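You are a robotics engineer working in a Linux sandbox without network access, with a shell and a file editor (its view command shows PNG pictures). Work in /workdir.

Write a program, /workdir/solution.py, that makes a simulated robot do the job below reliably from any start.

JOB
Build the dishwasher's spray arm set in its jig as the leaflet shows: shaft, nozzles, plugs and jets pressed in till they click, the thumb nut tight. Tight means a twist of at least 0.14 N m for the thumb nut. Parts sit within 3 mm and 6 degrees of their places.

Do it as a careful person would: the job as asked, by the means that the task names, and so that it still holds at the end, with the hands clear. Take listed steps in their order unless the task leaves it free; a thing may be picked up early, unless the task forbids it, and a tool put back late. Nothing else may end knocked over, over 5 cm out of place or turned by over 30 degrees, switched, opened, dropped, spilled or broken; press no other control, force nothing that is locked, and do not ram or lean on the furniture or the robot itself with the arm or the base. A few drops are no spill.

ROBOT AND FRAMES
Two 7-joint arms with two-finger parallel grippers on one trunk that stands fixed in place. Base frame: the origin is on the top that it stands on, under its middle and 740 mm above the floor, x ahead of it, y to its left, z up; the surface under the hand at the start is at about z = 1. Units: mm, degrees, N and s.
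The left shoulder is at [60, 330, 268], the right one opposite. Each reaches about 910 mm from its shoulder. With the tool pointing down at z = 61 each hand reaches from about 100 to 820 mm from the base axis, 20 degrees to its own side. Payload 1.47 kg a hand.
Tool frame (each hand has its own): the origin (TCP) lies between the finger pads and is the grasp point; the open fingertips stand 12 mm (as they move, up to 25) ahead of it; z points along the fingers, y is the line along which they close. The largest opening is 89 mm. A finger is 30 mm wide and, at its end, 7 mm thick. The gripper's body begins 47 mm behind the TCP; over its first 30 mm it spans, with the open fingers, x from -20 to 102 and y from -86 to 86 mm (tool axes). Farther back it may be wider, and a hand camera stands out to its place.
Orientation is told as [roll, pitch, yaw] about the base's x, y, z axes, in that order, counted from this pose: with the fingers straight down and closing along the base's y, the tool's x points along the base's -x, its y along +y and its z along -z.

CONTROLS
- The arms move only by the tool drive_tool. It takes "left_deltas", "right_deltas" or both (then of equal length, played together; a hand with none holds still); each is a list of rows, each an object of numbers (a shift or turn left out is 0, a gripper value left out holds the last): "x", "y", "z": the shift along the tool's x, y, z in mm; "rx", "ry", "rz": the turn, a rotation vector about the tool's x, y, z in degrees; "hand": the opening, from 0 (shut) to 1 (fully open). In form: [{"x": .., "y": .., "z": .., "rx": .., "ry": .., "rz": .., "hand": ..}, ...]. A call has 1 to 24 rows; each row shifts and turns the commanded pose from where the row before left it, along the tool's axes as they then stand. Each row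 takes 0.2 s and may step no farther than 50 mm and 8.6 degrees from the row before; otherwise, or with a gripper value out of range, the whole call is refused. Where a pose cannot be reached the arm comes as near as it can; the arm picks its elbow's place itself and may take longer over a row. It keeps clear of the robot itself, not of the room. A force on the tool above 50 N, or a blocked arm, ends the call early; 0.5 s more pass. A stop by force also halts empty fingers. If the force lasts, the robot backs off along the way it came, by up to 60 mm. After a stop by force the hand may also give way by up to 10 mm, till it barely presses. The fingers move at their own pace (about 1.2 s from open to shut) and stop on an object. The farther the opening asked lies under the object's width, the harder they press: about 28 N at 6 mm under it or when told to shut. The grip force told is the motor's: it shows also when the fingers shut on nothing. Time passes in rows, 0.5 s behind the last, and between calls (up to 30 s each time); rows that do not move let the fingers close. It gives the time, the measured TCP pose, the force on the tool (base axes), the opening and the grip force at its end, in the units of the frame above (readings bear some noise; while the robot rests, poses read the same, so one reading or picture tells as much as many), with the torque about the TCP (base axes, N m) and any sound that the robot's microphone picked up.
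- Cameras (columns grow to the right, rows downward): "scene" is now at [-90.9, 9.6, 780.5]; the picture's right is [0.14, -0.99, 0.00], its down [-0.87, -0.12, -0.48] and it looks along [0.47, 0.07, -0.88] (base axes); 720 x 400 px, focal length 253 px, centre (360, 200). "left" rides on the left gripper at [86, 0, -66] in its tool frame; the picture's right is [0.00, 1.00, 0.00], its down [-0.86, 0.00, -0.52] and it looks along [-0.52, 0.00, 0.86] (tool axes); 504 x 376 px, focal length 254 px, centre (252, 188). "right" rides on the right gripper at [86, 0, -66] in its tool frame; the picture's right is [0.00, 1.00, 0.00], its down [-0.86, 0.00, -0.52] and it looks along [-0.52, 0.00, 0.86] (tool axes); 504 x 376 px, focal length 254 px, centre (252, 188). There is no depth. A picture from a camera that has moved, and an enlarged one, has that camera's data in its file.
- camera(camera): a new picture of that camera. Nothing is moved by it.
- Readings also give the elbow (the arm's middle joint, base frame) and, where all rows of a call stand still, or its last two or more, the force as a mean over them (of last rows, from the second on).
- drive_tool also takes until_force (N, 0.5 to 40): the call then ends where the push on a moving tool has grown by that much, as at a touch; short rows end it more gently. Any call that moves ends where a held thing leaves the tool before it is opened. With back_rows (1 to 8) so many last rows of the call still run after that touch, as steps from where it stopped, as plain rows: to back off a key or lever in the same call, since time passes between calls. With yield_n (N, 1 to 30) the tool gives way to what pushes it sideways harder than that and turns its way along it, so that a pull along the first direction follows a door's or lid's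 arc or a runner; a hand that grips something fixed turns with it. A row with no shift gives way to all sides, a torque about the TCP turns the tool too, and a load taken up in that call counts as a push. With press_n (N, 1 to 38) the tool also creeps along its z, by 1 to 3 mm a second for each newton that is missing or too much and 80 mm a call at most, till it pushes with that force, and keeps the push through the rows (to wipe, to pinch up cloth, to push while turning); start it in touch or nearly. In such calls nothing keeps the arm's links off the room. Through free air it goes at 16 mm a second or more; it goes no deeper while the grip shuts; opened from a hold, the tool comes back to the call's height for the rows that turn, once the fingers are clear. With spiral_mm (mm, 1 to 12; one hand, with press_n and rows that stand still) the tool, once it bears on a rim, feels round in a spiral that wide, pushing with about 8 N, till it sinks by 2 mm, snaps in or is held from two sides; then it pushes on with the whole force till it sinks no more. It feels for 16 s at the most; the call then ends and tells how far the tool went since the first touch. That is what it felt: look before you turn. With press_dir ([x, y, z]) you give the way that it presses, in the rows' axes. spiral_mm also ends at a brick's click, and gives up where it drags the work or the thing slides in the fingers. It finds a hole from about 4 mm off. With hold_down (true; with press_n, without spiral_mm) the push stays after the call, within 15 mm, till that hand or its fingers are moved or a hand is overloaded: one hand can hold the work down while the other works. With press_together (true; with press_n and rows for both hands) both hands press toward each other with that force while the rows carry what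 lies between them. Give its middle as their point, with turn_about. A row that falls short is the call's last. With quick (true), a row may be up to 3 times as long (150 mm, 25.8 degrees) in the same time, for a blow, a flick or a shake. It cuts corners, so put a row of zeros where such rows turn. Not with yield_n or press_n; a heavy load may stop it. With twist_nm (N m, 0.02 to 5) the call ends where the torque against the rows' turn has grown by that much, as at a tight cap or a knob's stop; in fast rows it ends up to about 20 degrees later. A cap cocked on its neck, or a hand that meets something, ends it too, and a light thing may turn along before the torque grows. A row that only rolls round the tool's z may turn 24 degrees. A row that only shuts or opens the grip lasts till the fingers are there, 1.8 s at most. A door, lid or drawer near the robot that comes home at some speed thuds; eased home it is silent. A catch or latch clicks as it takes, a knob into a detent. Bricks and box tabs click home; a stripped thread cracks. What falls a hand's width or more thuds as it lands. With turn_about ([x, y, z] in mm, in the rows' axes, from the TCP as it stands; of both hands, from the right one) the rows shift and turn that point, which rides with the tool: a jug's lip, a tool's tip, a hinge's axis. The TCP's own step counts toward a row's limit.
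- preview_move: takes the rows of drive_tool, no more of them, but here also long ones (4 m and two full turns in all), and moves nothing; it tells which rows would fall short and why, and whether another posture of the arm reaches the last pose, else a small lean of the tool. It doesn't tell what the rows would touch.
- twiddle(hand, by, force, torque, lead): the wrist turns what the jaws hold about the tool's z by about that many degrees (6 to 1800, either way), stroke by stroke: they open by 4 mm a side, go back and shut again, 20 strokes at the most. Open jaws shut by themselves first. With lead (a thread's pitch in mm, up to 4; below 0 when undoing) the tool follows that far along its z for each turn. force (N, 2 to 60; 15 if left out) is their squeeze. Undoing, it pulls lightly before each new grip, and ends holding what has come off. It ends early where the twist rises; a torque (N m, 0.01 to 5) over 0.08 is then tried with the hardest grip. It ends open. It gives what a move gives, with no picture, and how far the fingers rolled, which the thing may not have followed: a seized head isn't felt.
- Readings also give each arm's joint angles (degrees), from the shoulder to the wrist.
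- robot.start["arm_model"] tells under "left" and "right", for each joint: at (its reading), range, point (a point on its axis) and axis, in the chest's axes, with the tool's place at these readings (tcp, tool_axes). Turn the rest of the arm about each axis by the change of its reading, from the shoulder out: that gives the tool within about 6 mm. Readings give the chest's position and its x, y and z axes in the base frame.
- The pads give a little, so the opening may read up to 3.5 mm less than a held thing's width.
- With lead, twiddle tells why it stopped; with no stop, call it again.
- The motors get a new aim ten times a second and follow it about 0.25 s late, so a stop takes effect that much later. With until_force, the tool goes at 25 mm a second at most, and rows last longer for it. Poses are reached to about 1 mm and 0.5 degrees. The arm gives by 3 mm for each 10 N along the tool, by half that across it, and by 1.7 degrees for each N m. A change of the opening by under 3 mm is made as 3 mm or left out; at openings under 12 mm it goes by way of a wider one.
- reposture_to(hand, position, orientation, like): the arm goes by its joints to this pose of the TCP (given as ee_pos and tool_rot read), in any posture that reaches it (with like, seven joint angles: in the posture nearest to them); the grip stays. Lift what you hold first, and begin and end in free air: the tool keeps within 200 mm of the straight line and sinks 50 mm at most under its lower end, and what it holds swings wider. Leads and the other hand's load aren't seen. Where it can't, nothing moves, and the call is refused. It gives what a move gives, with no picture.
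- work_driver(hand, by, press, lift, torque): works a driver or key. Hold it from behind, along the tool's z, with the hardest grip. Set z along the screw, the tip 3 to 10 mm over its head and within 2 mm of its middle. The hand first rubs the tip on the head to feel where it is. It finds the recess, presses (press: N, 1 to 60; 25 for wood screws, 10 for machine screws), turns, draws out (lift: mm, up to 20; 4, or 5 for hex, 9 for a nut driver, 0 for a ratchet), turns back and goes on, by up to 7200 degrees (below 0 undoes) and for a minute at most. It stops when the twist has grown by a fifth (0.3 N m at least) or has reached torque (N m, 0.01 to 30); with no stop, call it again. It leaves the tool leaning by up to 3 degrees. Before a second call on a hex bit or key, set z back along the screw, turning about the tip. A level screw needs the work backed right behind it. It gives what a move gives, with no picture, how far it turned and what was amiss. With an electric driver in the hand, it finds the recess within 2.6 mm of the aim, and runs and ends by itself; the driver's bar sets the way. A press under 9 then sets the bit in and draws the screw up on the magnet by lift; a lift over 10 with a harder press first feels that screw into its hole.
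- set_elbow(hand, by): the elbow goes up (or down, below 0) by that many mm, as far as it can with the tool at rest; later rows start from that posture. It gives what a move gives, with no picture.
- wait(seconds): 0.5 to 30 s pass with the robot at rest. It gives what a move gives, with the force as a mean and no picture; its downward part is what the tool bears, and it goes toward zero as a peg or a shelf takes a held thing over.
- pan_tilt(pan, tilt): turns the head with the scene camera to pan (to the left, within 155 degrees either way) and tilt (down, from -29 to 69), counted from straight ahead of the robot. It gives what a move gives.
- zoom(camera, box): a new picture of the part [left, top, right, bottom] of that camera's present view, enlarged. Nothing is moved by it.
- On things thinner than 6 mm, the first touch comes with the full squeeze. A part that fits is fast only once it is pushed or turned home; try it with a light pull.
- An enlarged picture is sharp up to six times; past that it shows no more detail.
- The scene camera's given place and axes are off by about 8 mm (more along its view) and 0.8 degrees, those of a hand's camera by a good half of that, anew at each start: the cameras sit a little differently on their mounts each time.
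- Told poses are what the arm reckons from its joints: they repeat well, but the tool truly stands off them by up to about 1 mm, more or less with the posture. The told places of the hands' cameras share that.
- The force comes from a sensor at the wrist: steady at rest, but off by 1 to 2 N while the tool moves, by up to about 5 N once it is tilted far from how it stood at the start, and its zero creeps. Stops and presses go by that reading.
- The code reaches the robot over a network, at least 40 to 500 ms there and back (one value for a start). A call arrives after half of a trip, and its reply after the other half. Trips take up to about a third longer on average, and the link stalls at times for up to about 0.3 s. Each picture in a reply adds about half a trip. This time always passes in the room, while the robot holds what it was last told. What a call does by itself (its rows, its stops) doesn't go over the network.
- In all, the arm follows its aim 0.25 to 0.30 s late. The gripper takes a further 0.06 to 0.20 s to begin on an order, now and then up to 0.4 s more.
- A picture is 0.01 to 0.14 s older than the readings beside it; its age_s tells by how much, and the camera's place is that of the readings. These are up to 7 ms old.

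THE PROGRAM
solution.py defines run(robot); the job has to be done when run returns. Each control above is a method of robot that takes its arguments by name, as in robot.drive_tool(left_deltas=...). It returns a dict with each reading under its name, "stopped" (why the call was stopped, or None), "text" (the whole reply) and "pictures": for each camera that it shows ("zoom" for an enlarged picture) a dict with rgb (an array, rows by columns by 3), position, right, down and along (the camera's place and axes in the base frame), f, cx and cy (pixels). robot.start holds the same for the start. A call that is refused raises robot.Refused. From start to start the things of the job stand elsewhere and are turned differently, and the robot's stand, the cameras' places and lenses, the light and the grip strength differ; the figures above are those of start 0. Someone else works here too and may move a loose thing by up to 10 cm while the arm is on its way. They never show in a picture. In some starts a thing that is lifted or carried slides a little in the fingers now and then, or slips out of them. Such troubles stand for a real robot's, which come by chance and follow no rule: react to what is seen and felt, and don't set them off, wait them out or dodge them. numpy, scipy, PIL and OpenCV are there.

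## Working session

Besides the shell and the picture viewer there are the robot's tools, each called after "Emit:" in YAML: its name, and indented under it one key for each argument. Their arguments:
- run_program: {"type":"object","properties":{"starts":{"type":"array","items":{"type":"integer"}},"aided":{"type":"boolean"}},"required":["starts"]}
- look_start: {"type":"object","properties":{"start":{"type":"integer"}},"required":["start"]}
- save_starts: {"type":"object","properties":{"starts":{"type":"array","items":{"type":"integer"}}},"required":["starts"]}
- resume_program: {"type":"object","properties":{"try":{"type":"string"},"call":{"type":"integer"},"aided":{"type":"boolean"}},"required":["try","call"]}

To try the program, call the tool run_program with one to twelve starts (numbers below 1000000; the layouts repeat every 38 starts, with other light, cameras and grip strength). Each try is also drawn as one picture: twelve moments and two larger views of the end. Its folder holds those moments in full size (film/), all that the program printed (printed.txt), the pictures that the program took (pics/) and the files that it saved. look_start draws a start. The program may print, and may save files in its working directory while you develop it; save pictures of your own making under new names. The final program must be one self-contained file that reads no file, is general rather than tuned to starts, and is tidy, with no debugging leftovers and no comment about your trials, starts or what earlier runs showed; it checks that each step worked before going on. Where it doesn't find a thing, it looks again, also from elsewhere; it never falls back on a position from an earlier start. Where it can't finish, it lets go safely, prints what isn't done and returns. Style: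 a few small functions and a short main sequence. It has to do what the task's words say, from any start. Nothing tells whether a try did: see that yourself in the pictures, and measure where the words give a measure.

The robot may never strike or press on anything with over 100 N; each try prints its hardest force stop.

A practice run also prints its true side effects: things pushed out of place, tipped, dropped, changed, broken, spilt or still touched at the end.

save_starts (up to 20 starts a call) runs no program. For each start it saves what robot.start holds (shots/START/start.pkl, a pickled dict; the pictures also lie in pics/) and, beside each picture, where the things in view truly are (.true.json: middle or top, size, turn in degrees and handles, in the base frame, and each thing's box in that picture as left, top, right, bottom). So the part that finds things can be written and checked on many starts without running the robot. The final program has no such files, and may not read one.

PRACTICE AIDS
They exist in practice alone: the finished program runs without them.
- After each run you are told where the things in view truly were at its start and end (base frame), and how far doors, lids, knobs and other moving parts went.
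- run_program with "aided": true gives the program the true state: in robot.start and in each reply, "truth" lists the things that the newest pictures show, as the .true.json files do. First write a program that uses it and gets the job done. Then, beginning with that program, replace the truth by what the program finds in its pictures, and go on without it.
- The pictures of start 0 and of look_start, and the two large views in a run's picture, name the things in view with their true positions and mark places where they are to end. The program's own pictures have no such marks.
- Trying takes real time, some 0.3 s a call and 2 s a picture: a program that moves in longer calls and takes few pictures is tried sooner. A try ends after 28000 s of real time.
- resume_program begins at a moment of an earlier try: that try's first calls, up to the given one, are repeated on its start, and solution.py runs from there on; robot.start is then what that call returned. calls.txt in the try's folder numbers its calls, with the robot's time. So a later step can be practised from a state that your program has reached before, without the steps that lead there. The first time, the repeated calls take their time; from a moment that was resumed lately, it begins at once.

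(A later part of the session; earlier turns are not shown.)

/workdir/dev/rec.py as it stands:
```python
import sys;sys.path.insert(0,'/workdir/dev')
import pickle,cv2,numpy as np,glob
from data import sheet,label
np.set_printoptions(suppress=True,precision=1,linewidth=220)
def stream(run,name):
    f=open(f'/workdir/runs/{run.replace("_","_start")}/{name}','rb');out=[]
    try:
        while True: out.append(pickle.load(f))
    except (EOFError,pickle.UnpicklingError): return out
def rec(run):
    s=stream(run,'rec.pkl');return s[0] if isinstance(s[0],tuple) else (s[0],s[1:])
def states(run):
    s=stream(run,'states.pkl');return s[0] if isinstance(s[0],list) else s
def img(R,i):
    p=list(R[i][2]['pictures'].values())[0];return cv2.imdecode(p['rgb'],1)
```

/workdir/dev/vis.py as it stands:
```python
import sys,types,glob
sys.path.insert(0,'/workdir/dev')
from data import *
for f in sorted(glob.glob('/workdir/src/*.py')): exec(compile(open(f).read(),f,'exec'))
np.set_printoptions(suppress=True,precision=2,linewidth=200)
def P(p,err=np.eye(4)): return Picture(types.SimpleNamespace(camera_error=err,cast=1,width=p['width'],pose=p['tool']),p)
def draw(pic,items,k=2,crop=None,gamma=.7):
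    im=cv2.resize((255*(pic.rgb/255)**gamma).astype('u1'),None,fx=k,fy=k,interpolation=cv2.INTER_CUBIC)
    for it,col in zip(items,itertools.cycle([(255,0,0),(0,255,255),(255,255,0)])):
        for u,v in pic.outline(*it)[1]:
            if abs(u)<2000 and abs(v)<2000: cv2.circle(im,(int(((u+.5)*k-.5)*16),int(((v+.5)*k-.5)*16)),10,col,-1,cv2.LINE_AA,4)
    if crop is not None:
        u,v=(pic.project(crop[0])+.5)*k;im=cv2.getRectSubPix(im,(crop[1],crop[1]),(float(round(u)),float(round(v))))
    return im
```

```bash
cd /workdir && cat src/f_bench.py
```

```text
# ---------------------------------------------------------------- the bench

FAR = 2000
FOUND = 0.42
TABLE = block(np.eye(4), (-FAR, -FAR, -100), (FAR, FAR, -8))
MAST = [*pillar((0, 0, 0), 50, 60), block(np.eye(4), (-110, -28, 84), (74, 28, 108)),
        block(frame(y=-7), (-35, -25, 0), (25, 25, 800), 10)]
# Measured from the jig: the 2 mm mats; then the walls and what stands at the next workplace, which the arms keep out of.
MATS = [((-156, -423, -FAR), (174, 423, FAR)), ((-156, -FAR, -FAR), (174, -441, FAR))]
SURROUNDINGS = [((-FAR, 585, 0), (FAR, FAR, FAR)), ((375, -FAR, 0), (FAR, FAR, FAR)),
                ((-105, -FAR, 0), (-10, -458, 12)), ((-150, -FAR, 0), (32, -470, 12)),
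                ((55, -FAR, 0), (176, -500, 57)), ((-110, -FAR, 0), (0, -540, 36)),
                ((-200, -FAR, 0), (400, -700, 130)), ((170, -FAR, 0), (400, -750, 270))]


@dataclass(eq=False)
class Thing:
    kind: Kind
    pose: np.ndarray
    pictures: tuple = ()
    mounted: bool = False

    @property
    def middle(self):
        return moved(self.pose, self.kind.shape.middle)

    def blocks(self, margin=0):
        return [block(self.pose, low, high, margin) for low, high in self.kind.shape.bulk]


class Bench(Mover):
    """Knows what lies where, and looks for what it does not know."""

    def __init__(self, robot):
        super().__init__(robot)
        self.things, self.room, self.unknown, self.suspects, self.bad_grasps, self.clicks = [], [], [], [], [], 0
        self.jig = self.mats = self.spots = self.doubt = None

    def call(self, control, **arguments):
        reply = super().call(control, **arguments)
        heard = str(reply.get('heard'))
        self.clicks += heard.count('snap') + heard.count('click') - heard.count('pop')
        for arm in self.arms:
            part = arm.held
            if part and (arm.width < 0.5 * part.kind.width or 'left the tool' in str(reply['stopped'])):
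                part.pose = arm.pose @ arm.hold
                arm.carry(None)
                self.forget(part)
                raise Failed(f'the {part.kind.name} slipped out of the fingers')
        return reply

    def blocks(self, skip=None):
        return [TABLE, *MAST, *self.room, *self.unknown, *self.clutter(skip)]

    def clutter(self, skip=None, margin=0):
        return [each for thing in self.things if thing is not skip for each in thing.blocks(margin)]

    def columns(self):
        return [each for arm in self.arms for each in pillar(arm.base, 62, 300)]

    def loose(self, kind):
        return [thing for thing in self.things if thing.kind is kind and not thing.mounted]

    def flat_things(self):
        return [thing for thing in self.things if thing.kind in (JIG, *LONG_THINGS)]

    def ledges(self):
        """Points along the tops of the jig, the bars and the holders, where a dropped part may land."""
        return [moved(thing.pose, (0, y, thing.kind.shape.middle[2])) for thing in self.flat_things()
                for y in (-50, 50, -150, 150) if abs(y) < thing.kind.shape.edges[:, 1].max()]

    def foot(self, point):
        """The point under this one, on the table, on the mat or on top of a flat thing."""
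        tops = [thing.middle[2] for thing in self.flat_things()
                if distance_to(thing.blocks(), np.array([*point[:2], thing.middle[2] - 1])) < 0]
        return np.array([*point[:2], max([2.0 * (distance_to(self.mats, point) < 0), *(z for z in tops if z < point[2] - 2)])])

    def slope(self, point):
        """Which way a part at this point may lean about x and about y, standing on the border of a mat."""
        across = np.array([(0, 17, 0), (-17, 0, 0)])
        return 1 * (distance_to(self.mats, point + across) < 0) - (distance_to(self.mats, point - across) < 0)

    def picture(self, arm, point=None, size=0):
        """The whole view of an arm's camera, or an enlarged one that is `size` mm high around a point."""
        if point is None:
            return Picture(arm, self.robot.camera(camera=arm.name)['pictures'][arm.name])
        lens = self.robot.start['pictures'][arm.name]['f']
        local = moved(inverse(arm.pose @ MOUNT @ arm.camera_error), point)
        half = WIDE / 2 * np.clip(size * lens / local[2] / WIDE[1], 1 / 6, 0.9)
        centre = np.clip(WIDE / 2 + lens * local[:2] / local[2], half, WIDE - half)
        box = np.round([*centre - half, *centre + half], 1).tolist()
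        return Picture(arm, self.robot.zoom(camera=arm.name, box=box)['pictures']['zoom'])

    def portrait(self, arm, thing):
        return self.picture(arm) if thing.kind in LONG_THINGS else self.picture(arm, thing.middle, 75)

    def blind(self, tool, point, skip=None):
        """How much of the space around a point is hidden from the camera of a tool at this pose."""
        around = np.add(point, [(0, 0, -5), (10, 0, 0), (-10, 0, 0), (0, 10, 0), (0, -10, 0)])
        return np.mean(hidden(MAST + self.columns() + self.clutter(skip), (tool @ MOUNT)[:3, 3], around))

    def look(self, point, distance, slants, skip=None, arms=None):
        """Brings a hand's camera to a new place with a clear view of a point; gives that arm."""
        options = []
        for (rank, slant), turn in itertools.product(enumerate(slants), range(0, 360, 30)):
            tool = frame(point, z=turn, y=slant - 31, x=180) @ frame(-moved(MOUNT, (0, 0, distance)))
            stale = any(difference(tool, arm.pose) < 80 for arm in self.arms)
            options.append(Option([tool], 0.7 * rank + 9 * self.blind(tool, point, skip) + 3 * stale + 0.5 * self.random.random()))
        return self.begin(self.rank(options, OPEN, arms), OPEN).arm

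    def learn_camera(self, arm):
        """Calibrates an arm's camera, with more pictures from elsewhere while the background makes that unsure."""
        shots = [self.robot.start['pictures'][arm.name]]
        while calibrate(arm, shots) < 0.85 and len(shots) < 6:
            self.look((330, arm.base[1] / 2, 0), 400, (0, 15, 30), arms=[arm])
            shots.append(self.robot.camera(camera=arm.name)['pictures'][arm.name])

    def keep_high(self):
        """Bars the space in which things, the leaflet and the walls may be, as long as their places are not known."""
        left = self.arms[0]
        centres, radii, _ = left.balls(left.q[None], left.width)
        wall = max(500, (centres[0, :, 1] + radii).max() + 10)
        self.unknown = [block(np.eye(4), low, (FAR, FAR, top)) for low, top in
                        (((150, -FAR, 0), 140), ((580, -FAR, 0), 270), ((720, -FAR, 0), FAR), ((-FAR, wall, 0), FAR))]

    def find_jig(self):
        between = np.mean([self.robot.start[arm.name + '_ee_pos'][1] for arm in self.arms])
        for aside in (0, 150, -150, 60, -300, -60):
            point = (350, np.clip(between + aside, -300, 330), 0)
            picture = self.picture(self.look(point, 470, (0, 15, 30)))
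            pose = seek(picture, JIG.shape, [frame(point, z=turn) for turn in range(-20, 21)], 280)
            if pose is not None:
                return pose
        raise Failed('the jig was not found')

    def find_leaflet(self):
        guesses = [self.jig.pose @ frame((225, 0, 0), z=turn, y=25) for turn in range(-8, 9)]
        self.unknown = self.unknown[:1] + [block(self.jig.pose @ frame((165, 0, 0), y=25), (0, -280, 0), (200, 280, 310))]
        for ahead in (130, 150, 110, 90):
            picture = self.picture(self.look(moved(self.jig.pose, (ahead, 0, 0)), 400, (0, 15, 30)))
            pose = seek(picture, LEAFLET.shape, guesses, 60)
            if pose is not None:
                self.things.append(Thing(LEAFLET, pose))
                self.unknown.pop()
                return

    def survey(self):
        """Calibrates the cameras, finds the jig and looks over the whole workplace around it."""
        self.keep_high()
        for arm in self.arms:
            self.learn_camera(arm)
        self.jig = Thing(JIG, self.find_jig(), mounted=True)
        self.things.append(self.jig)
        x, y, _ = origin = self.jig.pose[:3, 3]
        self.mats, self.room = ([block(frame(origin), *corners) for corners in boxes] for boxes in (MATS, SURROUNDINGS))
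        self.find_leaflet()
        self.spots = np.mgrid[10:x + 350:20, y - 495:y + 570:20, 12:13].reshape(3, -1).T
        self.doubt = np.zeros(len(self.spots))
        self.take_stock()
        self.find(SHAFT)
        self.unknown.pop(0)

    def take_stock(self):
        """Looks over the whole table afresh, and a second time while anything of the set is lacking."""
        self.things = [thing for thing in self.things if thing.mounted or thing.kind not in SMALL_PARTS]
        for looks in range(16):
            kinds = [thing.kind for thing in self.things]
            if looks >= 8 and all(kinds.count(kind) >= kind.count for kind in SMALL_PARTS + LONG_THINGS):
                break
            self.doubt += {0: 1, 10: 0.3}.get(looks, 0)
            self.explore(340 if looks < 8 or all(kind in kinds for kind in LONG_THINGS) else 420)

    def explore(self, distance=340):
        """Looks at the piece of the table that is least known."""
        taken = distance_to(MAST + self.columns() + self.room + self.clutter(), self.spots) < 6
        nearness = np.exp(-(length(self.spots[::3, None] - self.spots) / 130) ** 2)
        best = np.argmax(nearness @ (self.doubt * ~taken))
        self.doubt *= 1 - 0.5 * nearness[best]
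        try:
            self.scan(self.look(self.spots[3 * best] * (1, 1, 0), distance, (0, 15, 30, 45)))
        except NoWay:
            pass

    def scan(self, arm):
        """Adds the things that are new in the view of an arm's camera."""
        centres, radii, rank = arm.balls(arm.q[None], arm.width)
        own = [block(frame(centre), (0, 0, 0), (0, 0, 0), 0.75 * radius) for centre, radius in zip(centres[0, rank < 4], radii)]
        behind = block(np.eye(4), (-FAR, -FAR, 0), (-40, FAR, 30))
        fixed = [behind, *self.columns(), *MAST, *self.room]
        wide = self.picture(arm).masked(own + fixed, 10)
        centre = wide.ground(WIDE / 2, 2)
        for kind in LONG_THINGS:
            if not any(thing.kind is kind for thing in self.things):
                guesses = [frame(centre, z=turn) for turn in np.arange(-90, 90, 1.5)]
                pose = seek(wide.masked(self.clutter(), 18), kind.shape, guesses, 260, 0.62 if kind is JET_HOLDER else 0.53)
                self.things += [Thing(kind, pose)] if pose is not None else []
        wide = wide.masked(self.clutter(margin=3), 12)
        seen = sample(cv2.erode(wide.clear, np.ones((9, 9)), borderValue=0), wide.project(self.spots))
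        self.doubt *= 1 - 0.95 * seen * np.exp(-(length(self.spots - centre) / 330) ** 4)
        for point in blobs(wide)[:16]:
            if length(point - centre) < 420 and not hidden(self.clutter(margin=3), wide.eye, point):
                close = self.picture(arm, point, 100)
                support, kind, pose = identify([close], self.foot(point), SMALL_PARTS, 16, self.slope(point))
                if support > FOUND and distance_to(fixed + self.clutter(), moved(pose, kind.shape.middle)) > 3:
                    self.things.append(Thing(kind, pose, (close,)))

    def search(self, ledge, kind):
        """Looks for a dropped part around a point on top of a flat thing."""
        picture = self.picture(self.look(ledge + (0, 0, 10), 260, (25, 40, 10)), ledge, 140)
        known = [each for thing in self.things if thing.kind in SMALL_PARTS for each in thing.blocks(1)]
        support, _, pose = identify([picture.masked(known, ledge[2])], ledge, [kind], 60)
        if support > FOUND + 0.04 and abs(self.foot(moved(pose, kind.shape.middle))[2] - ledge[2]) < 1:
            self.things.append(Thing(kind, pose, (picture,)))
            self.suspects = []

    def find(self, kind):
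        """A loose part of this kind: first one that lies in the way, then one that stands near the hand at work."""
        for tries in range(20):
            while self.suspects and kind in SMALL_PARTS:
                self.search(self.suspects.pop(0), kind)
            if self.loose(kind):
                hand = min((arm.pose[:3, 3] for arm in self.arms), key=lambda place: place[2])
                return min(self.loose(kind), key=lambda thing: (self.foot(thing.middle)[2] < 5,
                                                                length(thing.middle - hand) + 10 * tilt_of(thing.pose)))
            if tries % 8 == 6:
                self.take_stock()
            else:
                self.explore()
            self.suspects = self.ledges() if tries % 8 == 4 and not self.loose(kind) else []
        raise Missing(f'no {kind.name} was found')

    def forget(self, thing):
        """Notes that a thing is no longer where it was, and is most likely near there."""
        def away(points):
            return length((points - thing.middle)[..., :2])

        self.things = [other for other in self.things if other is not thing]
        self.doubt += 0.03 + 4 * np.exp(-(away(self.spots) / 110) ** 2)
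        self.suspects = sorted((ledge for ledge in self.ledges() if away(ledge) < 110 and ledge[2] < thing.middle[2] - 3), key=away)

    def refresh(self, arm, thing):
        """Takes a loose thing's pose from a new picture; tells whether it is still there."""
        if thing.kind in LONG_THINGS:
            picture = self.picture(arm).masked(self.clutter(thing), thing.middle[2])
            level = frame(self.foot(thing.middle), z=heading(thing.pose[:, 0]))
            guess = match(picture, [(thing.kind.shape, level @ frame(z=turn)) for turn in (-1, 0, 1)], 12)[0][2]
            pose, support = fit(thing.kind.shape, guess, [picture], (3, 3, 1, 0.3, 0.3, 2), 3)
        else:
            picture = self.picture(arm, thing.middle, 90)
            kinds = (PLUG, SLEEVE) if thing.kind.colour == 'black' else (thing.kind,)
            support, kind, pose = identify([*thing.pictures, picture], self.foot(thing.middle), kinds, 14, self.slope(thing.middle))
            support *= kind is thing.kind
        there = support > FOUND - min(0.1, 0.02 * self.whim)
        if there:
            thing.pose, thing.pictures = pose, (*thing.pictures[-1:], picture)
        return there
```

```bash
cd /workdir && cat src/g_job.py src/h_mount.py
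```

```text
# ---------------------------------------------------------------- taking and putting down

HOVER = 55
ROOM = 14
STAND_UP = (-64, -58, -52, -45)


def grasp(kind, lean=0, tilts=(0,), roll=0):
    """The tool's pose in a part's axes, leaning so far and clear of the table at each tilt of the part.

    Rolled sideways, the fingers go as low as they can.
    """
    pad = frame((0, 0, 5 if roll else kind.grip + (2 if lean else 5)), x=roll) @ frame(y=lean, x=180)
    corners = [(x, y, 0) for x in (-10, 10) for y in (-kind.width / 2 - 10, kind.width / 2 + 10)]
    for tilt in tilts:
        up = frame(y=tilt)[2, :3]
        pad[:3, 3] += max(0, 6.5 + kind.shape.underside(tilt) - min(moved(pad, corners) @ up)) * up
    return pad @ frame((0, 0, 5 - fingertip(kind.width)))


def grasps(part, straight):
    """Tool poses that take a part, with their costs: along its axis, or in any way that lets it be put down better."""
    kind = part.kind
    if tilt_of(part.pose) > 20:
        return [] if straight else grasps_lying(part)
    ways = [(0, 0)] if straight else [(lean, 0) for lean in (0, -12, 12, -24, 24, 33, -38, -52, -64)]
    ways += [(24, 7), (-52, -4)] if kind.grip > 5 and not straight else []
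    most = 0 if straight else {WASH_ARM: 12, RINSE_ARM: 18}.get(kind, 0)
    return [(part.pose @ frame(z=turn) @ frame((shift, 0, 0)) @ grasp(kind, lean, roll=roll),
             abs(lean) / 15 + abs(shift) / 4 + (roll / 8) ** 2)
            for turn in ((-90, 90) if kind in LONG_THINGS else range(0, 360, 15))
            for roll in range(-most, most + 1, 6) for lean, shift in ways]


def grasps_lying(part):
    """Ways to take a part that has fallen over, so as to stand it up or else to lay it on its side."""
    tilt = tilt_of(part.pose)
    on_head = tilt > 160
    turns = range(0, 360, 30) if on_head else [heading(part.pose[:, 2])]
    ways = [(0, lean, 0) for lean in STAND_UP] + [(90, lean, 0) for lean in range(-140, -50, 10)]
    ways += [(90, lean, 180) for lean in range(-120, -50, 10)]
    return [(frame(part.pose[:3, 3], z=turn, y=tilt) @ grasp(part.kind, lean, [tilt] if on_head else [tilt, after]) @ frame(z=flip),
             after / 10 + abs(lean + 90) / 20) for turn in turns for after, lean, flip in ways if abs(lean + tilt) < 65]


def backed(pose, distance=HOVER):
    return pose @ frame((0, 0, -distance))


def run_up(pose):
    return [backed(pose), backed(pose, 25), pose]


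def ways_to_take(bench, part, arms, straight):
    """The grasps that an arm can make, best first, and the opening for them: a narrow one only where it helps."""
    options = [Option(run_up(pose), cost + 6 * bench.blind(backed(pose), part.middle, part)
                      + sum(3 for bad in bench.bad_grasps if difference(bad, pose) < 5))
               for pose, cost in grasps(part, straight)]
    widths = part.kind.width + ROOM, part.kind.width + ROOM / 2
    wide, narrow = (bench.rank(options, width, arms if straight else None, bench.blocks(part)) for width in widths)
    return (wide, widths[0]) if wide and all(wide[0].cost < option.cost + 2 for option in narrow) else (narrow, widths[1])


def dislodge(bench, part):
    """Pinches a part that no proper grasp fits, in any way, and lifts it a little way into the open."""
    points, floor = moved(part.pose, part.kind.shape.edges[:, :3]), bench.foot(part.middle)
    width = 6 + (part.kind.width if part.kind in (SHAFT, *LONG_THINGS) else 2 * length((points - floor)[:, :2]).max())
    obstacles = bench.blocks(part)[1:] + bench.columns()
    shift = frame(max((way * frame(z=turn)[:3, 0] for way in (25, 50, 80) for turn in range(0, 360, 15)),
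                      key=lambda shift: min(50, distance_to(obstacles, points + shift).min()) - 0.15 * length(shift)))
    options = []
    for turn, aside, lean, high in itertools.product(range(0, 360, 15), (0, -6, 6, -11, 11), (0, -40), (0, 1)):
        pad = frame((*floor[:2], max(floor[2] + 7.5, high * (points[:, 2].max() + 2))), z=heading(part.pose[:, 1]) + turn)
        pose = pad @ frame((aside, 0, -lean / 8), y=lean, x=180) @ frame((0, 0, 5 - fingertip(20)))
        options.append(Option([backed(pose), pose, backed(pose, 30), shift @ backed(pose, 30), shift @ pose],
                              abs(aside) / 3 - lean / 20 + 5 * high + 2 * (turn % 90 > 0)))
    option = bench.begin(bench.rank(options, width, None, bench.blocks(part)), width)
    bench.drive(option.arm, option.poses[1], 3, until_force=6)
    bench.grip(option.arm, 0)
    for pose in option.poses[2:]:
        if bench.drive(option.arm, pose, 2, until_force=6):
            break
    bench.grip(option.arm, width)
    bench.drive(option.arm, backed(option.arm.aim, 30), 20)


def approach(bench, part, arms):
    """Brings an open hand in front of a part, if it can one of `arms` and straight; gives the arm and its grasp."""
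    for _ in range(4):
        for straight in (True, False):
            ranked, width = ways_to_take(bench, part, arms, straight)
            if ranked:
                break
        if ranked:
            arm, tilt = bench.begin(ranked, width).arm, tilt_of(part.pose)
            bench.call('wait', seconds=0.5)
        if ranked and bench.refresh(arm, part):
            poses = [pose for pose, _ in grasps(part, straight) if difference(backed(pose), arm.pose) < 12]
            if poses and abs(tilt_of(part.pose) - tilt) < 20:
                return arm, min(poses, key=lambda pose: difference(backed(pose), arm.pose))
        elif not bench.refresh(bench.look(part.middle, 230, (35, 20, 50), part), part):
            raise Failed(f'the {part.kind.name} is not where it was seen')
        elif not ways_to_take(bench, part, arms, False)[0]:
            dislodge(bench, part)
            break
    raise Failed(f'no grasp fits the {part.kind.name} as it lay')


def pick(bench, part, arms):
    """Takes a part up from the table; gives the arm that holds it."""
    try:
        arm, pose = approach(bench, part, arms)
        bench.drive(arm, backed(pose, HOVER - 8))
        bench.drive(arm, pose, 5, until_force=8)
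        if difference(arm.pose, pose) < 2.8:
            bench.grip(arm, 0)
        if abs(arm.width - part.kind.width + 0.7) > max(2.2, 0.11 * part.kind.width):
            bench.grip(arm, part.kind.width + ROOM / 2)
            bench.drive(arm, backed(pose))
            bench.bad_grasps.append(pose)
            raise Failed(f'the fingers missed the {part.kind.name}')
    except Failed:
        bench.forget(part)
        raise
    bench.things.remove(part)
    arm.carry(part)
    bench.drive(arm, raised(backed(pose, HOVER - 15), 20), 15)
    return arm


def check_hold(arm, picture):
    """Finds in a picture how the part sits between the fingers, even if it slid or swung; tells how well."""
    kind, view = arm.held.kind, picture.unmasked()
    pad, held = picture.tool @ frame((0, 0, fingertip(arm.width) - 5)), picture.tool @ arm.hold
    pose, support = fit(kind.shape, held, [view], (1.5, 0.3, 0.1, 0.3, 2, 1), 2.5, pad)
    if kind in SMALL_PARTS and (support < 0.5 or length(moved(pose - held, (0, 0, kind.grip))) > 1.4):
        slid = [(kind.shape, pad @ frame((0, 0, slide), y=swing) @ inverse(pad) @ held)
                for slide in range(-12, 9) for swing in range(-35, 36, 5)]
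        fits = [fit(kind.shape, guess, [view], (0.1, 0.3, 3, 0.3, 4, 1), 2.5, pad) for _, _, guess in match(view, slid, 0)[:4]]
        pose, support = max([(pose, support - 0.1), *fits], key=lambda result: result[1])
    arm.hold = inverse(picture.tool) @ pose
    return support


def release(bench, arm):
    """Opens the fingers a little and draws them back; gives the part where they left it."""
    part = arm.held
    part.pose, part.pictures = arm.pose @ arm.hold, ()
    arm.carry(None)
    bench.grip(arm, part.kind.width + 8)
    bench.drive(arm, raised(backed(arm.aim), 5), 20)
    return part


def free_spots(bench, arms):
    """Level places on the table with room around them, in easy reach of one of the arms, each with a cost."""
    spots, blocks = bench.spots, bench.blocks()[1:] + bench.columns()
    room = np.minimum(distance_to(blocks, spots), distance_to(blocks, spots + (0, 0, 180)) - 60)
    reach = np.min([np.abs(length(spots - arm.base) - 450) for arm in arms], 0)
    merit = np.minimum(room, 70) - 0.2 * reach + 20 * (distance_to(bench.mats, spots) < 0) - 30 * np.minimum(bench.doubt, 1)
    merit[(np.abs(distance_to(bench.mats, spots)) < 25) | (room < 35) | (reach > 260)] = -np.inf
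    for _ in range(10):
        if merit.max() > -np.inf:
            best = spots[merit.argmax()]
            yield bench.foot(best), -merit.max() / 30
            merit[length(spots - best) < 70] = -np.inf


def put_down(bench, arm, arms):
    """Puts the held part where one of the arms can take it better: upright if the grip allows it, else on its side."""
    kind, ahead = arm.held.kind, inverse(arm.hold)[:3, 2]
    options, obstacles = [], bench.blocks()[1:] + bench.columns()
    spots = [*free_spots(bench, arms), (bench.foot(arm.held.middle), 2)]
    for tilt in (0,) if kind in LONG_THINGS else (0, 90):
        now = inverse(arm.hold @ frame(z=heading(ahead) if tilt else 0))
        then = grasp(kind, STAND_UP[0] if tilt else 0, [tilt, 0]) @ frame(z=90 * (kind in LONG_THINGS))
        places = [(rest_pose(kind, spot, heading(arm.held.pose[:, 0]) + turn, tilt), cost + tilt / 5)
                  for spot, cost in spots for turn in range(0, 360, 30)]
        later = [Option(run_up(place @ then)) for place, _ in places]
        handy = {id(option.poses) for option in bench.rank(later, kind.width + ROOM, None if tilt else arms)}
        for (place, cost), option in zip(places, later):
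            pose = place @ now
            if tilt_of(pose) > 105 and distance_to(obstacles, moved(pose, np.array(arm.load)[:, :3])).min() > 8:
                options.append(Option([raised(pose, 50), pose, raised(backed(pose), 5)], cost + 8 * (id(option.poses) not in handy)))
    pose = bench.begin(bench.rank(options, kind.width + 8, [arm])).poses[1]
    bench.drive(arm, raised(pose, 10), 15)
    bench.drive(arm, raised(pose, -4), 0.6, until_force=3)
    bench.things.append(release(bench, arm))


# ---------------------------------------------------------------- mounting

PRESSED_IN = (SHAFT, *STEMMED)
NUT_TORQUE = 0.22
NUT_LEAD = 1.25
# The shaft's end meets the palm when it is this far behind the TCP.
PALM = 42.5
# An arm that pushes down bends outward by this share of what it bends up.
SPLAY = 0.42


@dataclass
class Seat:
    """Where a kind of part belongs in the axes of the thing that takes it, and how far it slides in or on."""
    kind: Kind
    base: Thing
    place: tuple
    depth: float
    tried: bool = False
    fast: bool = False

    @property
    def home(self):
        return self.base.pose @ frame(self.place)

    @property
    def mark(self):
        """The point to aim by: the mouth of a hole, or the middle of what is free of the shaft."""
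        return moved(self.home, (0, 0, self.depth if self.kind in PRESSED_IN else self.depth / 2))

    def tool(self, hold, near):
        """The tool's pose with the held part at home, turned as little as may be from the pose `near`."""
        turn = heading((inverse(self.home) @ near @ hold)[:, 0])
        return self.home @ frame(z=round(turn / self.kind.symmetry) * self.kind.symmetry) @ inverse(hold)

    def lowest(self, tool):
        """That pose, raised to keep the palm off the shaft's end."""
        return raised(tool, max(0, self.home[2, 3] + self.depth - PALM - tool[2, 3]))


def ways_in(bench, seat, hold, arms):
    """The ways to bring a held part from where its seat is in view down onto it, best first."""
    options = []
    for turn in range(-90, 270, max(seat.kind.symmetry, 30)):
        home = seat.tool(hold, frame(z=turn, x=180))
        for aside in (-70, 70) if seat.kind in LONG_THINGS else (0,):
            above = raised(home, seat.depth + 35) @ frame((0, aside, 0))
            cost = 6 * bench.blind(above, seat.mark + (0, 0, 6), seat.base)
            options.append(Option([above, raised(home, seat.depth), seat.lowest(home)], cost))
    return bench.rank(options, seat.kind.width + 8, arms)


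def locate(bench, seat, picture, part, extent):
    """Corrects the place of the jig and all in it by the edges near a seat that the part leaves in view."""
    origin, edges = frame(seat.mark * (1, 1, 0)), []
    for thing in [seat.base] if seat.kind in PRESSED_IN else [thing for thing in bench.things if thing.mounted]:
        own = thing.kind.shape.seen_from(moved(inverse(thing.pose), picture.eye))
        points = moved(thing.pose, own[:, :3])
        keep = (length(points - seat.mark) < extent) & ~hidden(bench.clutter(thing, -0.5) + part.blocks(), picture.eye, points)
        edges += list(np.hstack([points - origin[:3, 3], own[:, 3:] @ thing.pose[:3, :3].T])[keep])
    if not edges:
        return False
    shape = Shape(edges, middle=seat.mark[2])
    slack = (2, 2, 0.05, 0, 0, seat.kind in PRESSED_IN or extent > 200)
    fits = [fit(shape, pose, [picture], slack, 3) for pose in (origin, match(picture, [(shape, origin)], 10)[0][2])]
    pose, support = max(fits, key=lambda result: result[1] - 0.01 * difference(result[0], origin))
    for thing in bench.things:
        if thing.mounted and support > 0.35:
            thing.pose = pose @ inverse(origin) @ thing.pose
    return support > 0.35


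def over(arm, seat, height=0):
    """The tool's pose with the held part this high over the mouth of its seat."""
    return raised(seat.tool(arm.hold, arm.aim), seat.depth + height)


def line_up(bench, arm, seat):
    """Brings the held part over the mouth of its seat, by a look at both."""
    bench.begin(ways_in(bench, seat, arm.hold, [arm]))
    bench.call('wait', seconds=0.5)
    part = Thing(seat.kind, arm.pose @ arm.hold)
    picture = bench.portrait(arm, part)
    if check_hold(arm, picture) < 0.35 or tilt_of(arm.hold) < 170:
        raise Failed(f'the {seat.kind.name} sits askew in the fingers')
    if seat.kind in LONG_THINGS:
        locate(bench, seat, picture, part, 250)
    if not locate(bench, seat, bench.picture(arm, seat.mark, 90), part, 45 + seat.depth / 2):
        raise Failed(f'the seat of the {seat.kind.name} was not made out')
    bench.drive(arm, over(arm, seat, 10), 20)


def sunk(arm, seat):
    """How far the held part is in its hole or on the shaft."""
    return seat.home[2, 3] + seat.depth - (arm.pose @ arm.hold)[2, 3]


def bear(bench, arm, pose, lead, step=1, **feel):
    """Has the tool bear straight down at this pose, the arm bent by `lead` mm; tells whether it was stopped."""
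    inward = (arm.base - pose[:3, 3]) * (1, 1, 0)
    goal = frame(lead * (SPLAY * inward / length(inward) - (0, 0, 1))) @ pose
    stopped = bench.drive(arm, goal, step, **feel)
    arm.aim = arm.aim if stopped else goal
    return stopped


def shove(bench, arm, force):
    """Pushes straight down, step by step, till it clicks or takes the force; tells whether it clicked."""
    start, clicks = arm.pose, bench.clicks
    for depth in np.arange(2.5, 32, 2.5):
        gone = start[2, 3] - arm.pose[2, 3]
        if bear(bench, arm, raised(start, -gone), depth - gone) or bench.clicks > clicks or arm.force[2] > force:
            break
    bench.drive(arm, arm.pose, 3)
    return bench.clicks > clicks


def find_hole(bench, arm, seat):
    """Touches the rim with the held part's stem, then dabs round the hole till the stem dips in; tells whether it did."""
    rim = frame(6.5 * seat.base.pose[:3, 0]) @ over(arm, seat)
    bear(bench, arm, rim, -9, 30)
    if not bear(bench, arm, rim, 6, 0.6, until_force=3):
        return False
    # The camera cannot tell how far along its line of sight the part is; the touch does.
    sight = moved(arm.hold, (0, 0, 17)) - MOUNT[:3, 3]
    arm.hold = frame(-sunk(arm, seat) * sight / sight[2] * (0.8, 0, 1)) @ arm.hold
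    for aside in ((0, 0), (-1.3, 0), (1.3, 0), (0, -1.3), (0, 1.3), (-2.6, 0), (2.6, 0)):
        dipped = over(arm, seat, -1.3) @ frame((*aside, 0))
        bench.drive(arm, raised(dipped, 6.3), 4)
        bear(bench, arm, dipped, 0, 1.3)
        bear(bench, arm, dipped, 2, 0.7)
        if sunk(arm, seat) > 0.85:
            return True
    return False


def press_in(bench, arm, seat):
    """Pushes the held part into its hole; tells whether it clicked, or is at least seen to stand in the hole."""
    if seat.kind is SHAFT:
        bench.drive(arm, over(arm, seat, -7), 0.7, yield_n=1, until_force=7)
    elif not find_hole(bench, arm, seat):
        return False
    if shove(bench, arm, 26):
        return True
    check_hold(arm, bench.picture(arm, seat.mark + (0, 0, 8), 70).behind(seat.base.blocks()))
    return tilt_of(arm.pose @ arm.hold) < 10 and sunk(arm, seat) > 0.5


def slide_on(bench, arm, seat):
    """Lowers the held part onto the shaft, feeling round where it bears on the end or the shoulder; tells whether it went on."""
    way, enough, spirals = (6, 2.5, (4,)) if seat.kind is NUT else (24, 19.5, (4, 3))
    bench.drive(arm, over(arm, seat, 3), 2, until_force=6)
    bench.drive(arm, over(arm, seat, -way), 0.7, yield_n=1, until_force=7)
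    for spiral in spirals:
        if sunk(arm, seat) < enough:
            bench.play(arm, [{'z': 0}] * 3, press_n=9, spiral_mm=spiral)
    if sunk(arm, seat) > enough and seat.kind is not NUT:
        bench.drive(arm, seat.lowest(raised(arm.aim, sunk(arm, seat) - seat.depth)), 3, yield_n=2, until_force=8)
    return sunk(arm, seat) > enough


def tighten(bench, arm, seat):
    """Turns the nut between the fingers until it takes the torque, and draws the hand back."""
    arm.carry(None)
    for _ in range(6):
        reply = bench.call('twiddle', hand=arm.name, by=1800, force=15, torque=NUT_TORQUE, lead=NUT_LEAD)
        if reply['stopped'] or arm.pose[2, 3] < (seat.home @ grasp(NUT))[2, 3] - 3:
            break
    seat.fast = 'torque asked for' in str(reply['stopped'])
    bench.grip(arm, NUT.width + ROOM)
    bench.drive(arm, backed(arm.aim), 20)


def set_in(bench, arm, seat):
    """Takes the held part to its seat and as far home as the grip allows, and lets go of it."""
    seat.tried = True
    clicks = bench.clicks
    line_up(bench, arm, seat)
    if not (press_in if seat.kind in PRESSED_IN else slide_on)(bench, arm, seat):
        bench.drive(arm, raised(arm.pose, 35), 5)
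        raise Failed(f'the {seat.kind.name} did not find its way in')
    if seat.kind is NUT:
        tighten(bench, arm, seat)
    else:
        release(bench, arm)
        seat.fast = bench.clicks > clicks


def is_in(bench, seat, short=0):
    """Looks, from up to three sides, whether the part is in its seat, at most about `short` mm from home."""
    kind = seat.kind
    for _ in range(3):
        part = Thing(kind, seat.home)
        arm = bench.look(part.middle + (0, 0, 8), 300 if kind in LONG_THINGS else 230, (40, 30, 50, 20), seat.base)
        picture = bench.portrait(arm, part)
        locate(bench, seat, picture, part, 250 if kind in LONG_THINGS else 45 + seat.depth / 2)
        view = picture.behind(bench.clutter(margin=-0.5))
        guess = match(view, [(kind.shape, raised(seat.home, height)) for height in range(12)], 1)[0][2]
        pose, support = fit(kind.shape, guess, [view], (0.2, 0.2, 2, 1, 1, 1), 2)
        if support > FOUND and has_colour(view, kind, pose) and length((pose - seat.home)[:3, 3]) < short + 4:
            return True
    return False


def come_down(bench, seat, tool, width):
    """Lowers an empty hand onto a seat till it touches, or is at the pose `tool` in the part's axes; gives the arm."""
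    poses = [seat.home @ frame(z=turn) @ tool for turn in range(0, 360, 30)]
    option = bench.begin(bench.rank([Option([raised(pose, seat.depth + 15), seat.lowest(pose)]) for pose in poses], width), width)
    bench.drive(option.arm, option.poses[1], 1, until_force=4 if seat.kind in PRESSED_IN else 8)
    return option.arm


def push_home(bench, seat):
    """Pushes a part down with the fingertips, shut or astride the shaft; tells whether it is home then."""
    width, clicks = 0 if seat.kind in PRESSED_IN else 18, bench.clicks
    arm = come_down(bench, seat, frame((0, 0, seat.kind.shape.height + fingertip(width)), x=180), width)
    if seat.kind in PRESSED_IN:
        shove(bench, arm, 31)
    bench.drive(arm, raised(arm.pose, 75), 15)
    return bench.clicks > clicks or is_in(bench, seat)


def settle(bench, seat):
    """Makes sure of a part that was let go at its seat and helps it home if need be; tells whether it is there."""
    if seat.kind in PRESSED_IN:
        return seat.fast or (is_in(bench, seat, seat.depth) and push_home(bench, seat))
    if seat.kind is not NUT:
        return is_in(bench, seat) or push_home(bench, seat)
    if not seat.fast and is_in(bench, seat, seat.depth):
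        tighten(bench, come_down(bench, seat, raised(grasp(NUT), 6), NUT.width + ROOM), seat)
    return seat.fast and is_in(bench, seat)


def attempt(bench, seat, arms):
    """One go at filling a seat with one of these arms; tells whether it is filled now."""
    for arm in bench.arms:
        if arm.held:
            seat.tried = False
            put_down(bench, arm, arms)
    if not seat.tried:
        arm = pick(bench, bench.find(seat.kind), arms)
        if arm not in arms or min(tilt_of(arm.pose), tilt_of(arm.hold)) < 173:
            return False
        try:
            set_in(bench, arm, seat)
        except NoWay:
            arms[:] = [other for other in arms if other is not arm] or arms
            raise
    if not settle(bench, seat):
        seat.tried = False
        bench.forget(Thing(seat.kind, raised(seat.home, seat.depth)))
        raise Failed(f'the {seat.kind.name} is not in its seat')
    return True


def mount(bench, seat):
    """Fetches a part and mounts it, trying again when something goes amiss; gives the mounted part."""
    arms = [arm for arm in bench.arms if ways_in(bench, seat, inverse(grasp(seat.kind)), [arm])]
    for tries in range(16):
        bench.whim = 1.5 * max(0, tries - 2)
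        try:
            if attempt(bench, seat, arms):
                bench.things.append(Thing(seat.kind, seat.home, mounted=True))
                return bench.things[-1]
        except Failed as failure:
            print(f'Setback: {failure}')
            if isinstance(failure, Missing):
                break
    raise Failed(f'the {seat.kind.name} and the parts after it are not mounted')


def build(bench):
    def stack(kind, height):
        return mount(bench, Seat(kind, shaft, (0, 0, height), SHAFT.shape.height - height))

    def fill(kind, bar, holes):
        for hole in holes:
            mount(bench, Seat(kind, bar, (0, hole, bar.kind.shape.height - STEM), STEM))

    shaft = mount(bench, Seat(SHAFT, bench.jig, (0, 0, 14), 12))
    stack(RING, 20)
    stack(BUSH, 28)
    wash_arm = stack(WASH_ARM, 38)
    fill(PLUG, wash_arm, (-167, 167))
    fill(NOZZLE, wash_arm, (-45, 45, -85, 85, -125, 125))
    stack(SLEEVE, 58)
    rinse_arm = stack(RINSE_ARM, 82)
    fill(JET, rinse_arm, (-75, -165, 75, 165))
    stack(BUSH, 98)
    stack(NUT, 108)


def stand_clear(bench):
    """Puts down whatever is still held, and parks both arms."""
    for arm in bench.arms:
        try:
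            if arm.held:
                put_down(bench, arm, bench.arms)
            bench.park(arm)
        except Failed as failure:
            print(f'The {arm.name} hand stays where it is: {failure}')


def run(robot):
    bench = Bench(robot)
    try:
        bench.survey()
        build(bench)
    except Failed as failure:
        print(f'Not done: {failure}')
    stand_clear(bench)
```

```bash
cd /workdir && cat dev/off.py; cat dev/lg.sh dev/sb.sh; ls runs/035_start117 runs/035_start117/film; tail -30 runs/035_start117/log.txt | cut -c1-260
```

```text
import sys;sys.path.insert(0,'/workdir/dev')
exec(open('/workdir/dev/vis.py').read())
from rec import rec,img,states
import pickle,time
class Fake:
    class Refused(Exception): pass
    def __init__(s,start): s.start=start;s.st=dict(start,stopped=None)
    def reposture_to(s,hand,position,orientation,like):
        s.st.update({hand+'_ee_pos':position,hand+'_tool_rot':orientation,hand+'_joint angles':like});return s.st
def plain(n,jig):
    b=Bench(Fake(pickle.load(open(f'/workdir/shots/{n}/start.pkl','rb'))))
    b.jig=Thing(JIG,frame((*jig,0)),mounted=True);o=b.jig.pose
    b.things+=[b.jig,Thing(LEAFLET,o@frame((225,0,0),y=25))];b.mats,b.room=[block(o,*c) for c in MATS],[block(o,*c) for c in SURROUNDINGS]
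    b.spots=np.mgrid[10:o[0,3]+350:20,o[1,3]-455:o[1,3]+570:20,12:13].reshape(3,-1).T;b.doubt=np.zeros(len(b.spots))
    for a in b.arms: a.q=PARKED.copy();a.pose=a.tool(a.q[None])[0]
    return b
KINDS={k.name:k for k in (*SMALL_PARTS,*LONG_THINGS,JIG,LEAFLET)}
def at(run,call):
    """bench as it was just before this call"""
    st,R=rec(run);S=states(run)
    s=[s for s in S if s['n']<=call][-1];b=Bench(Fake(st));b.__dict__.update(s['bench'])
    b.things=[Thing(KINDS[k],p,mounted=m) for k,p,m in s['things']];b.jig=b.things[0] if b.things else None
    if b.jig: o=frame(b.jig.pose[:3,3]);b.mats,b.room=[block(o,*c) for c in MATS],[block(o,*c) for c in SURROUNDINGS]
    for a,d in zip(b.arms,s['arms']):
        a.__dict__.update(d);a.held=a.held and Thing(KINDS[a.held],a.pose@a.hold)
    return b,R
def pic(run,i):
    b,R=at(run,i);n,k,r=R[i];p=list(r['pictures'].values())[0]
    return Picture(b.arms[k['camera']=='right'],dict(p,rgb=cv2.imdecode(p['rgb'],1)))
import functools;rec=functools.lru_cache(2)(rec);states=functools.lru_cache(2)(states)
def boxshape(lo,hi):
    E=[]
    for z in (lo[2],hi[2]): E.append(line_edges([(lo[0],lo[1],z),(hi[0],lo[1],z),(hi[0],hi[1],z),(lo[0],hi[1],z),(lo[0],lo[1],z)],4))
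    for x in (lo[0],hi[0]):
        for y in (lo[1],hi[1]): E.append(line_edges([(x,y,lo[2]),(x,y,hi[2])],4))
    return Shape(E)
def blockitems(blocks): return [(boxshape(-h-m,h+m),inverse(t)) for t,h,m in blocks]
def tri(obs):
    A=0;B=0
    for p,px in obs:
        d=p.pose[:3,:3]@np.array([*(np.array(px)-p.centre)/p.f,1]);d/=length(d);M=np.eye(3)-np.outer(d,d);A=A+M;B=B+M@p.eye
    X=np.linalg.solve(A,B);return X,[length(p.project(X)-px).round(1) for p,px in obs]
#!/bin/sh
# lg.sh run from to
awk -v a=$2 -v b=$3 '$1>=a && $1<=b' /workdir/runs/$(echo $1|sed s/_/_start/)/log.txt | sed -E "s/(left|right) joints allow[^]]*\] ?\|?//; s/stops so far[^|]*\|?//; s/ +/ /g; s/\[ /[/g; s/'//g; s/yield_n/y/; s/until_force/uf/; s/ \((left|right) hand\)//; s/stopped in row/st/" | cut -c1-${4:-200}
#!/bin/sh
# sb.sh run k before after [width]: log around the k-th setback
n=$(grep "PRINT" /workdir/runs/$(echo $1|sed s/_/_start/)/log.txt | sed -n ${2}p | awk '{print $1}')
echo "== $1"; sh /workdir/dev/lg.sh $1 $((n-$3)) $((n+$4)) ${5:-160}
runs/035_start117:
calls.txt
film
film.png
log.txt
pics
printed.txt
rec.pkl
solution.py
states.pkl

runs/035_start117/film:
00_0s.png
01_12s.png
02_37s.png
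03_50s.png
04_61s.png
05_79s.png
06_93s.png
07_118s.png
08_136s.png
09_155s.png
10_183s.png
11_203s.png
   0    0.0 cal left 0.96 [-1.9 -0.6 -1.8] r[ 0.   0.  -0.3] [102.4 100.7  96.8]
   0    0.0 cal right 0.94 [-3.4 -1.6 -6.3] r[-0.   0.   0.1] [101.6 101.1  97.2]
   6   11.5 STOCK
  17   15.3 scan right [411. 301. 239.] pics 10 nozzle holder[390 219  18]t0 nozzle[345 381  11]t0 nozzle[479 313  13]t0 plug[225 206  13]t0 nozzle[433 364  11]t0 plug[350 340  13]t0 nozzle[249 157  10]t90
  25   42.0 scan right [ 190. -117.  239.] pics 7 wash arm[132   9  22]t0 bush[238 -77   7]t0 bush[ 278 -173    7]t0 seal ring[ 204 -247    6]t5 nozzle[259  11  13]t0
  40   60.6 scan right [ 456. -404.  238.] pics 14 jet holder[ 381 -462   18]t0 thumb nut[ 607 -369    9]t0 jet[ 382 -339   12]t0 jet[ 447 -399   12]t0 jet[ 300 -401   12]t0 shaft[ 433 -334   17]t0 jet[ 667 -440   10]t0 nozzle[522 -28  13]t0
  46   89.7 scan right [ 130. -478.  239.] pics 5 sleeve[ 273 -332   14]t0
  52  105.5 scan right [205. 256. 239.] pics 4
  61  117.6 scan right [529.  63. 239.] pics 8
  65  140.7 scan left [651. 422. 239.] pics 2
  70  151.9 scan right [ 132. -226.  318.] pics 3
  79  164.5 scan left [ 50. 417. 318.] pics 6
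  89  183.4 scan right [ 551. -444.  318.] pics 7
  91  200.6       repos l  [189.4 257.4 329.7] [  -6.3   25.6 -155. ] F [0.4 0.1 0.1] w 88.8 0 the left forearm leant on something, up to 37 N | hardest press of base, trunk or arm so far: 36 N | stopped (left hand): the arm was blocked (forearm on something o
  91  200.6 PRINT Not done: a move was stopped: stopped (left hand): the arm was blocked (forearm on something outside); the commanded pose is now the measured one
  92  202.6       repos l  [212.5 330.4 460.2] [  0.1 -29.7 180. ] F [0.4 0.1 0. ] w 88.8 0 the left forearm leant on something, up to 14 N | hardest press of base, trunk or arm so far: 36 N
```

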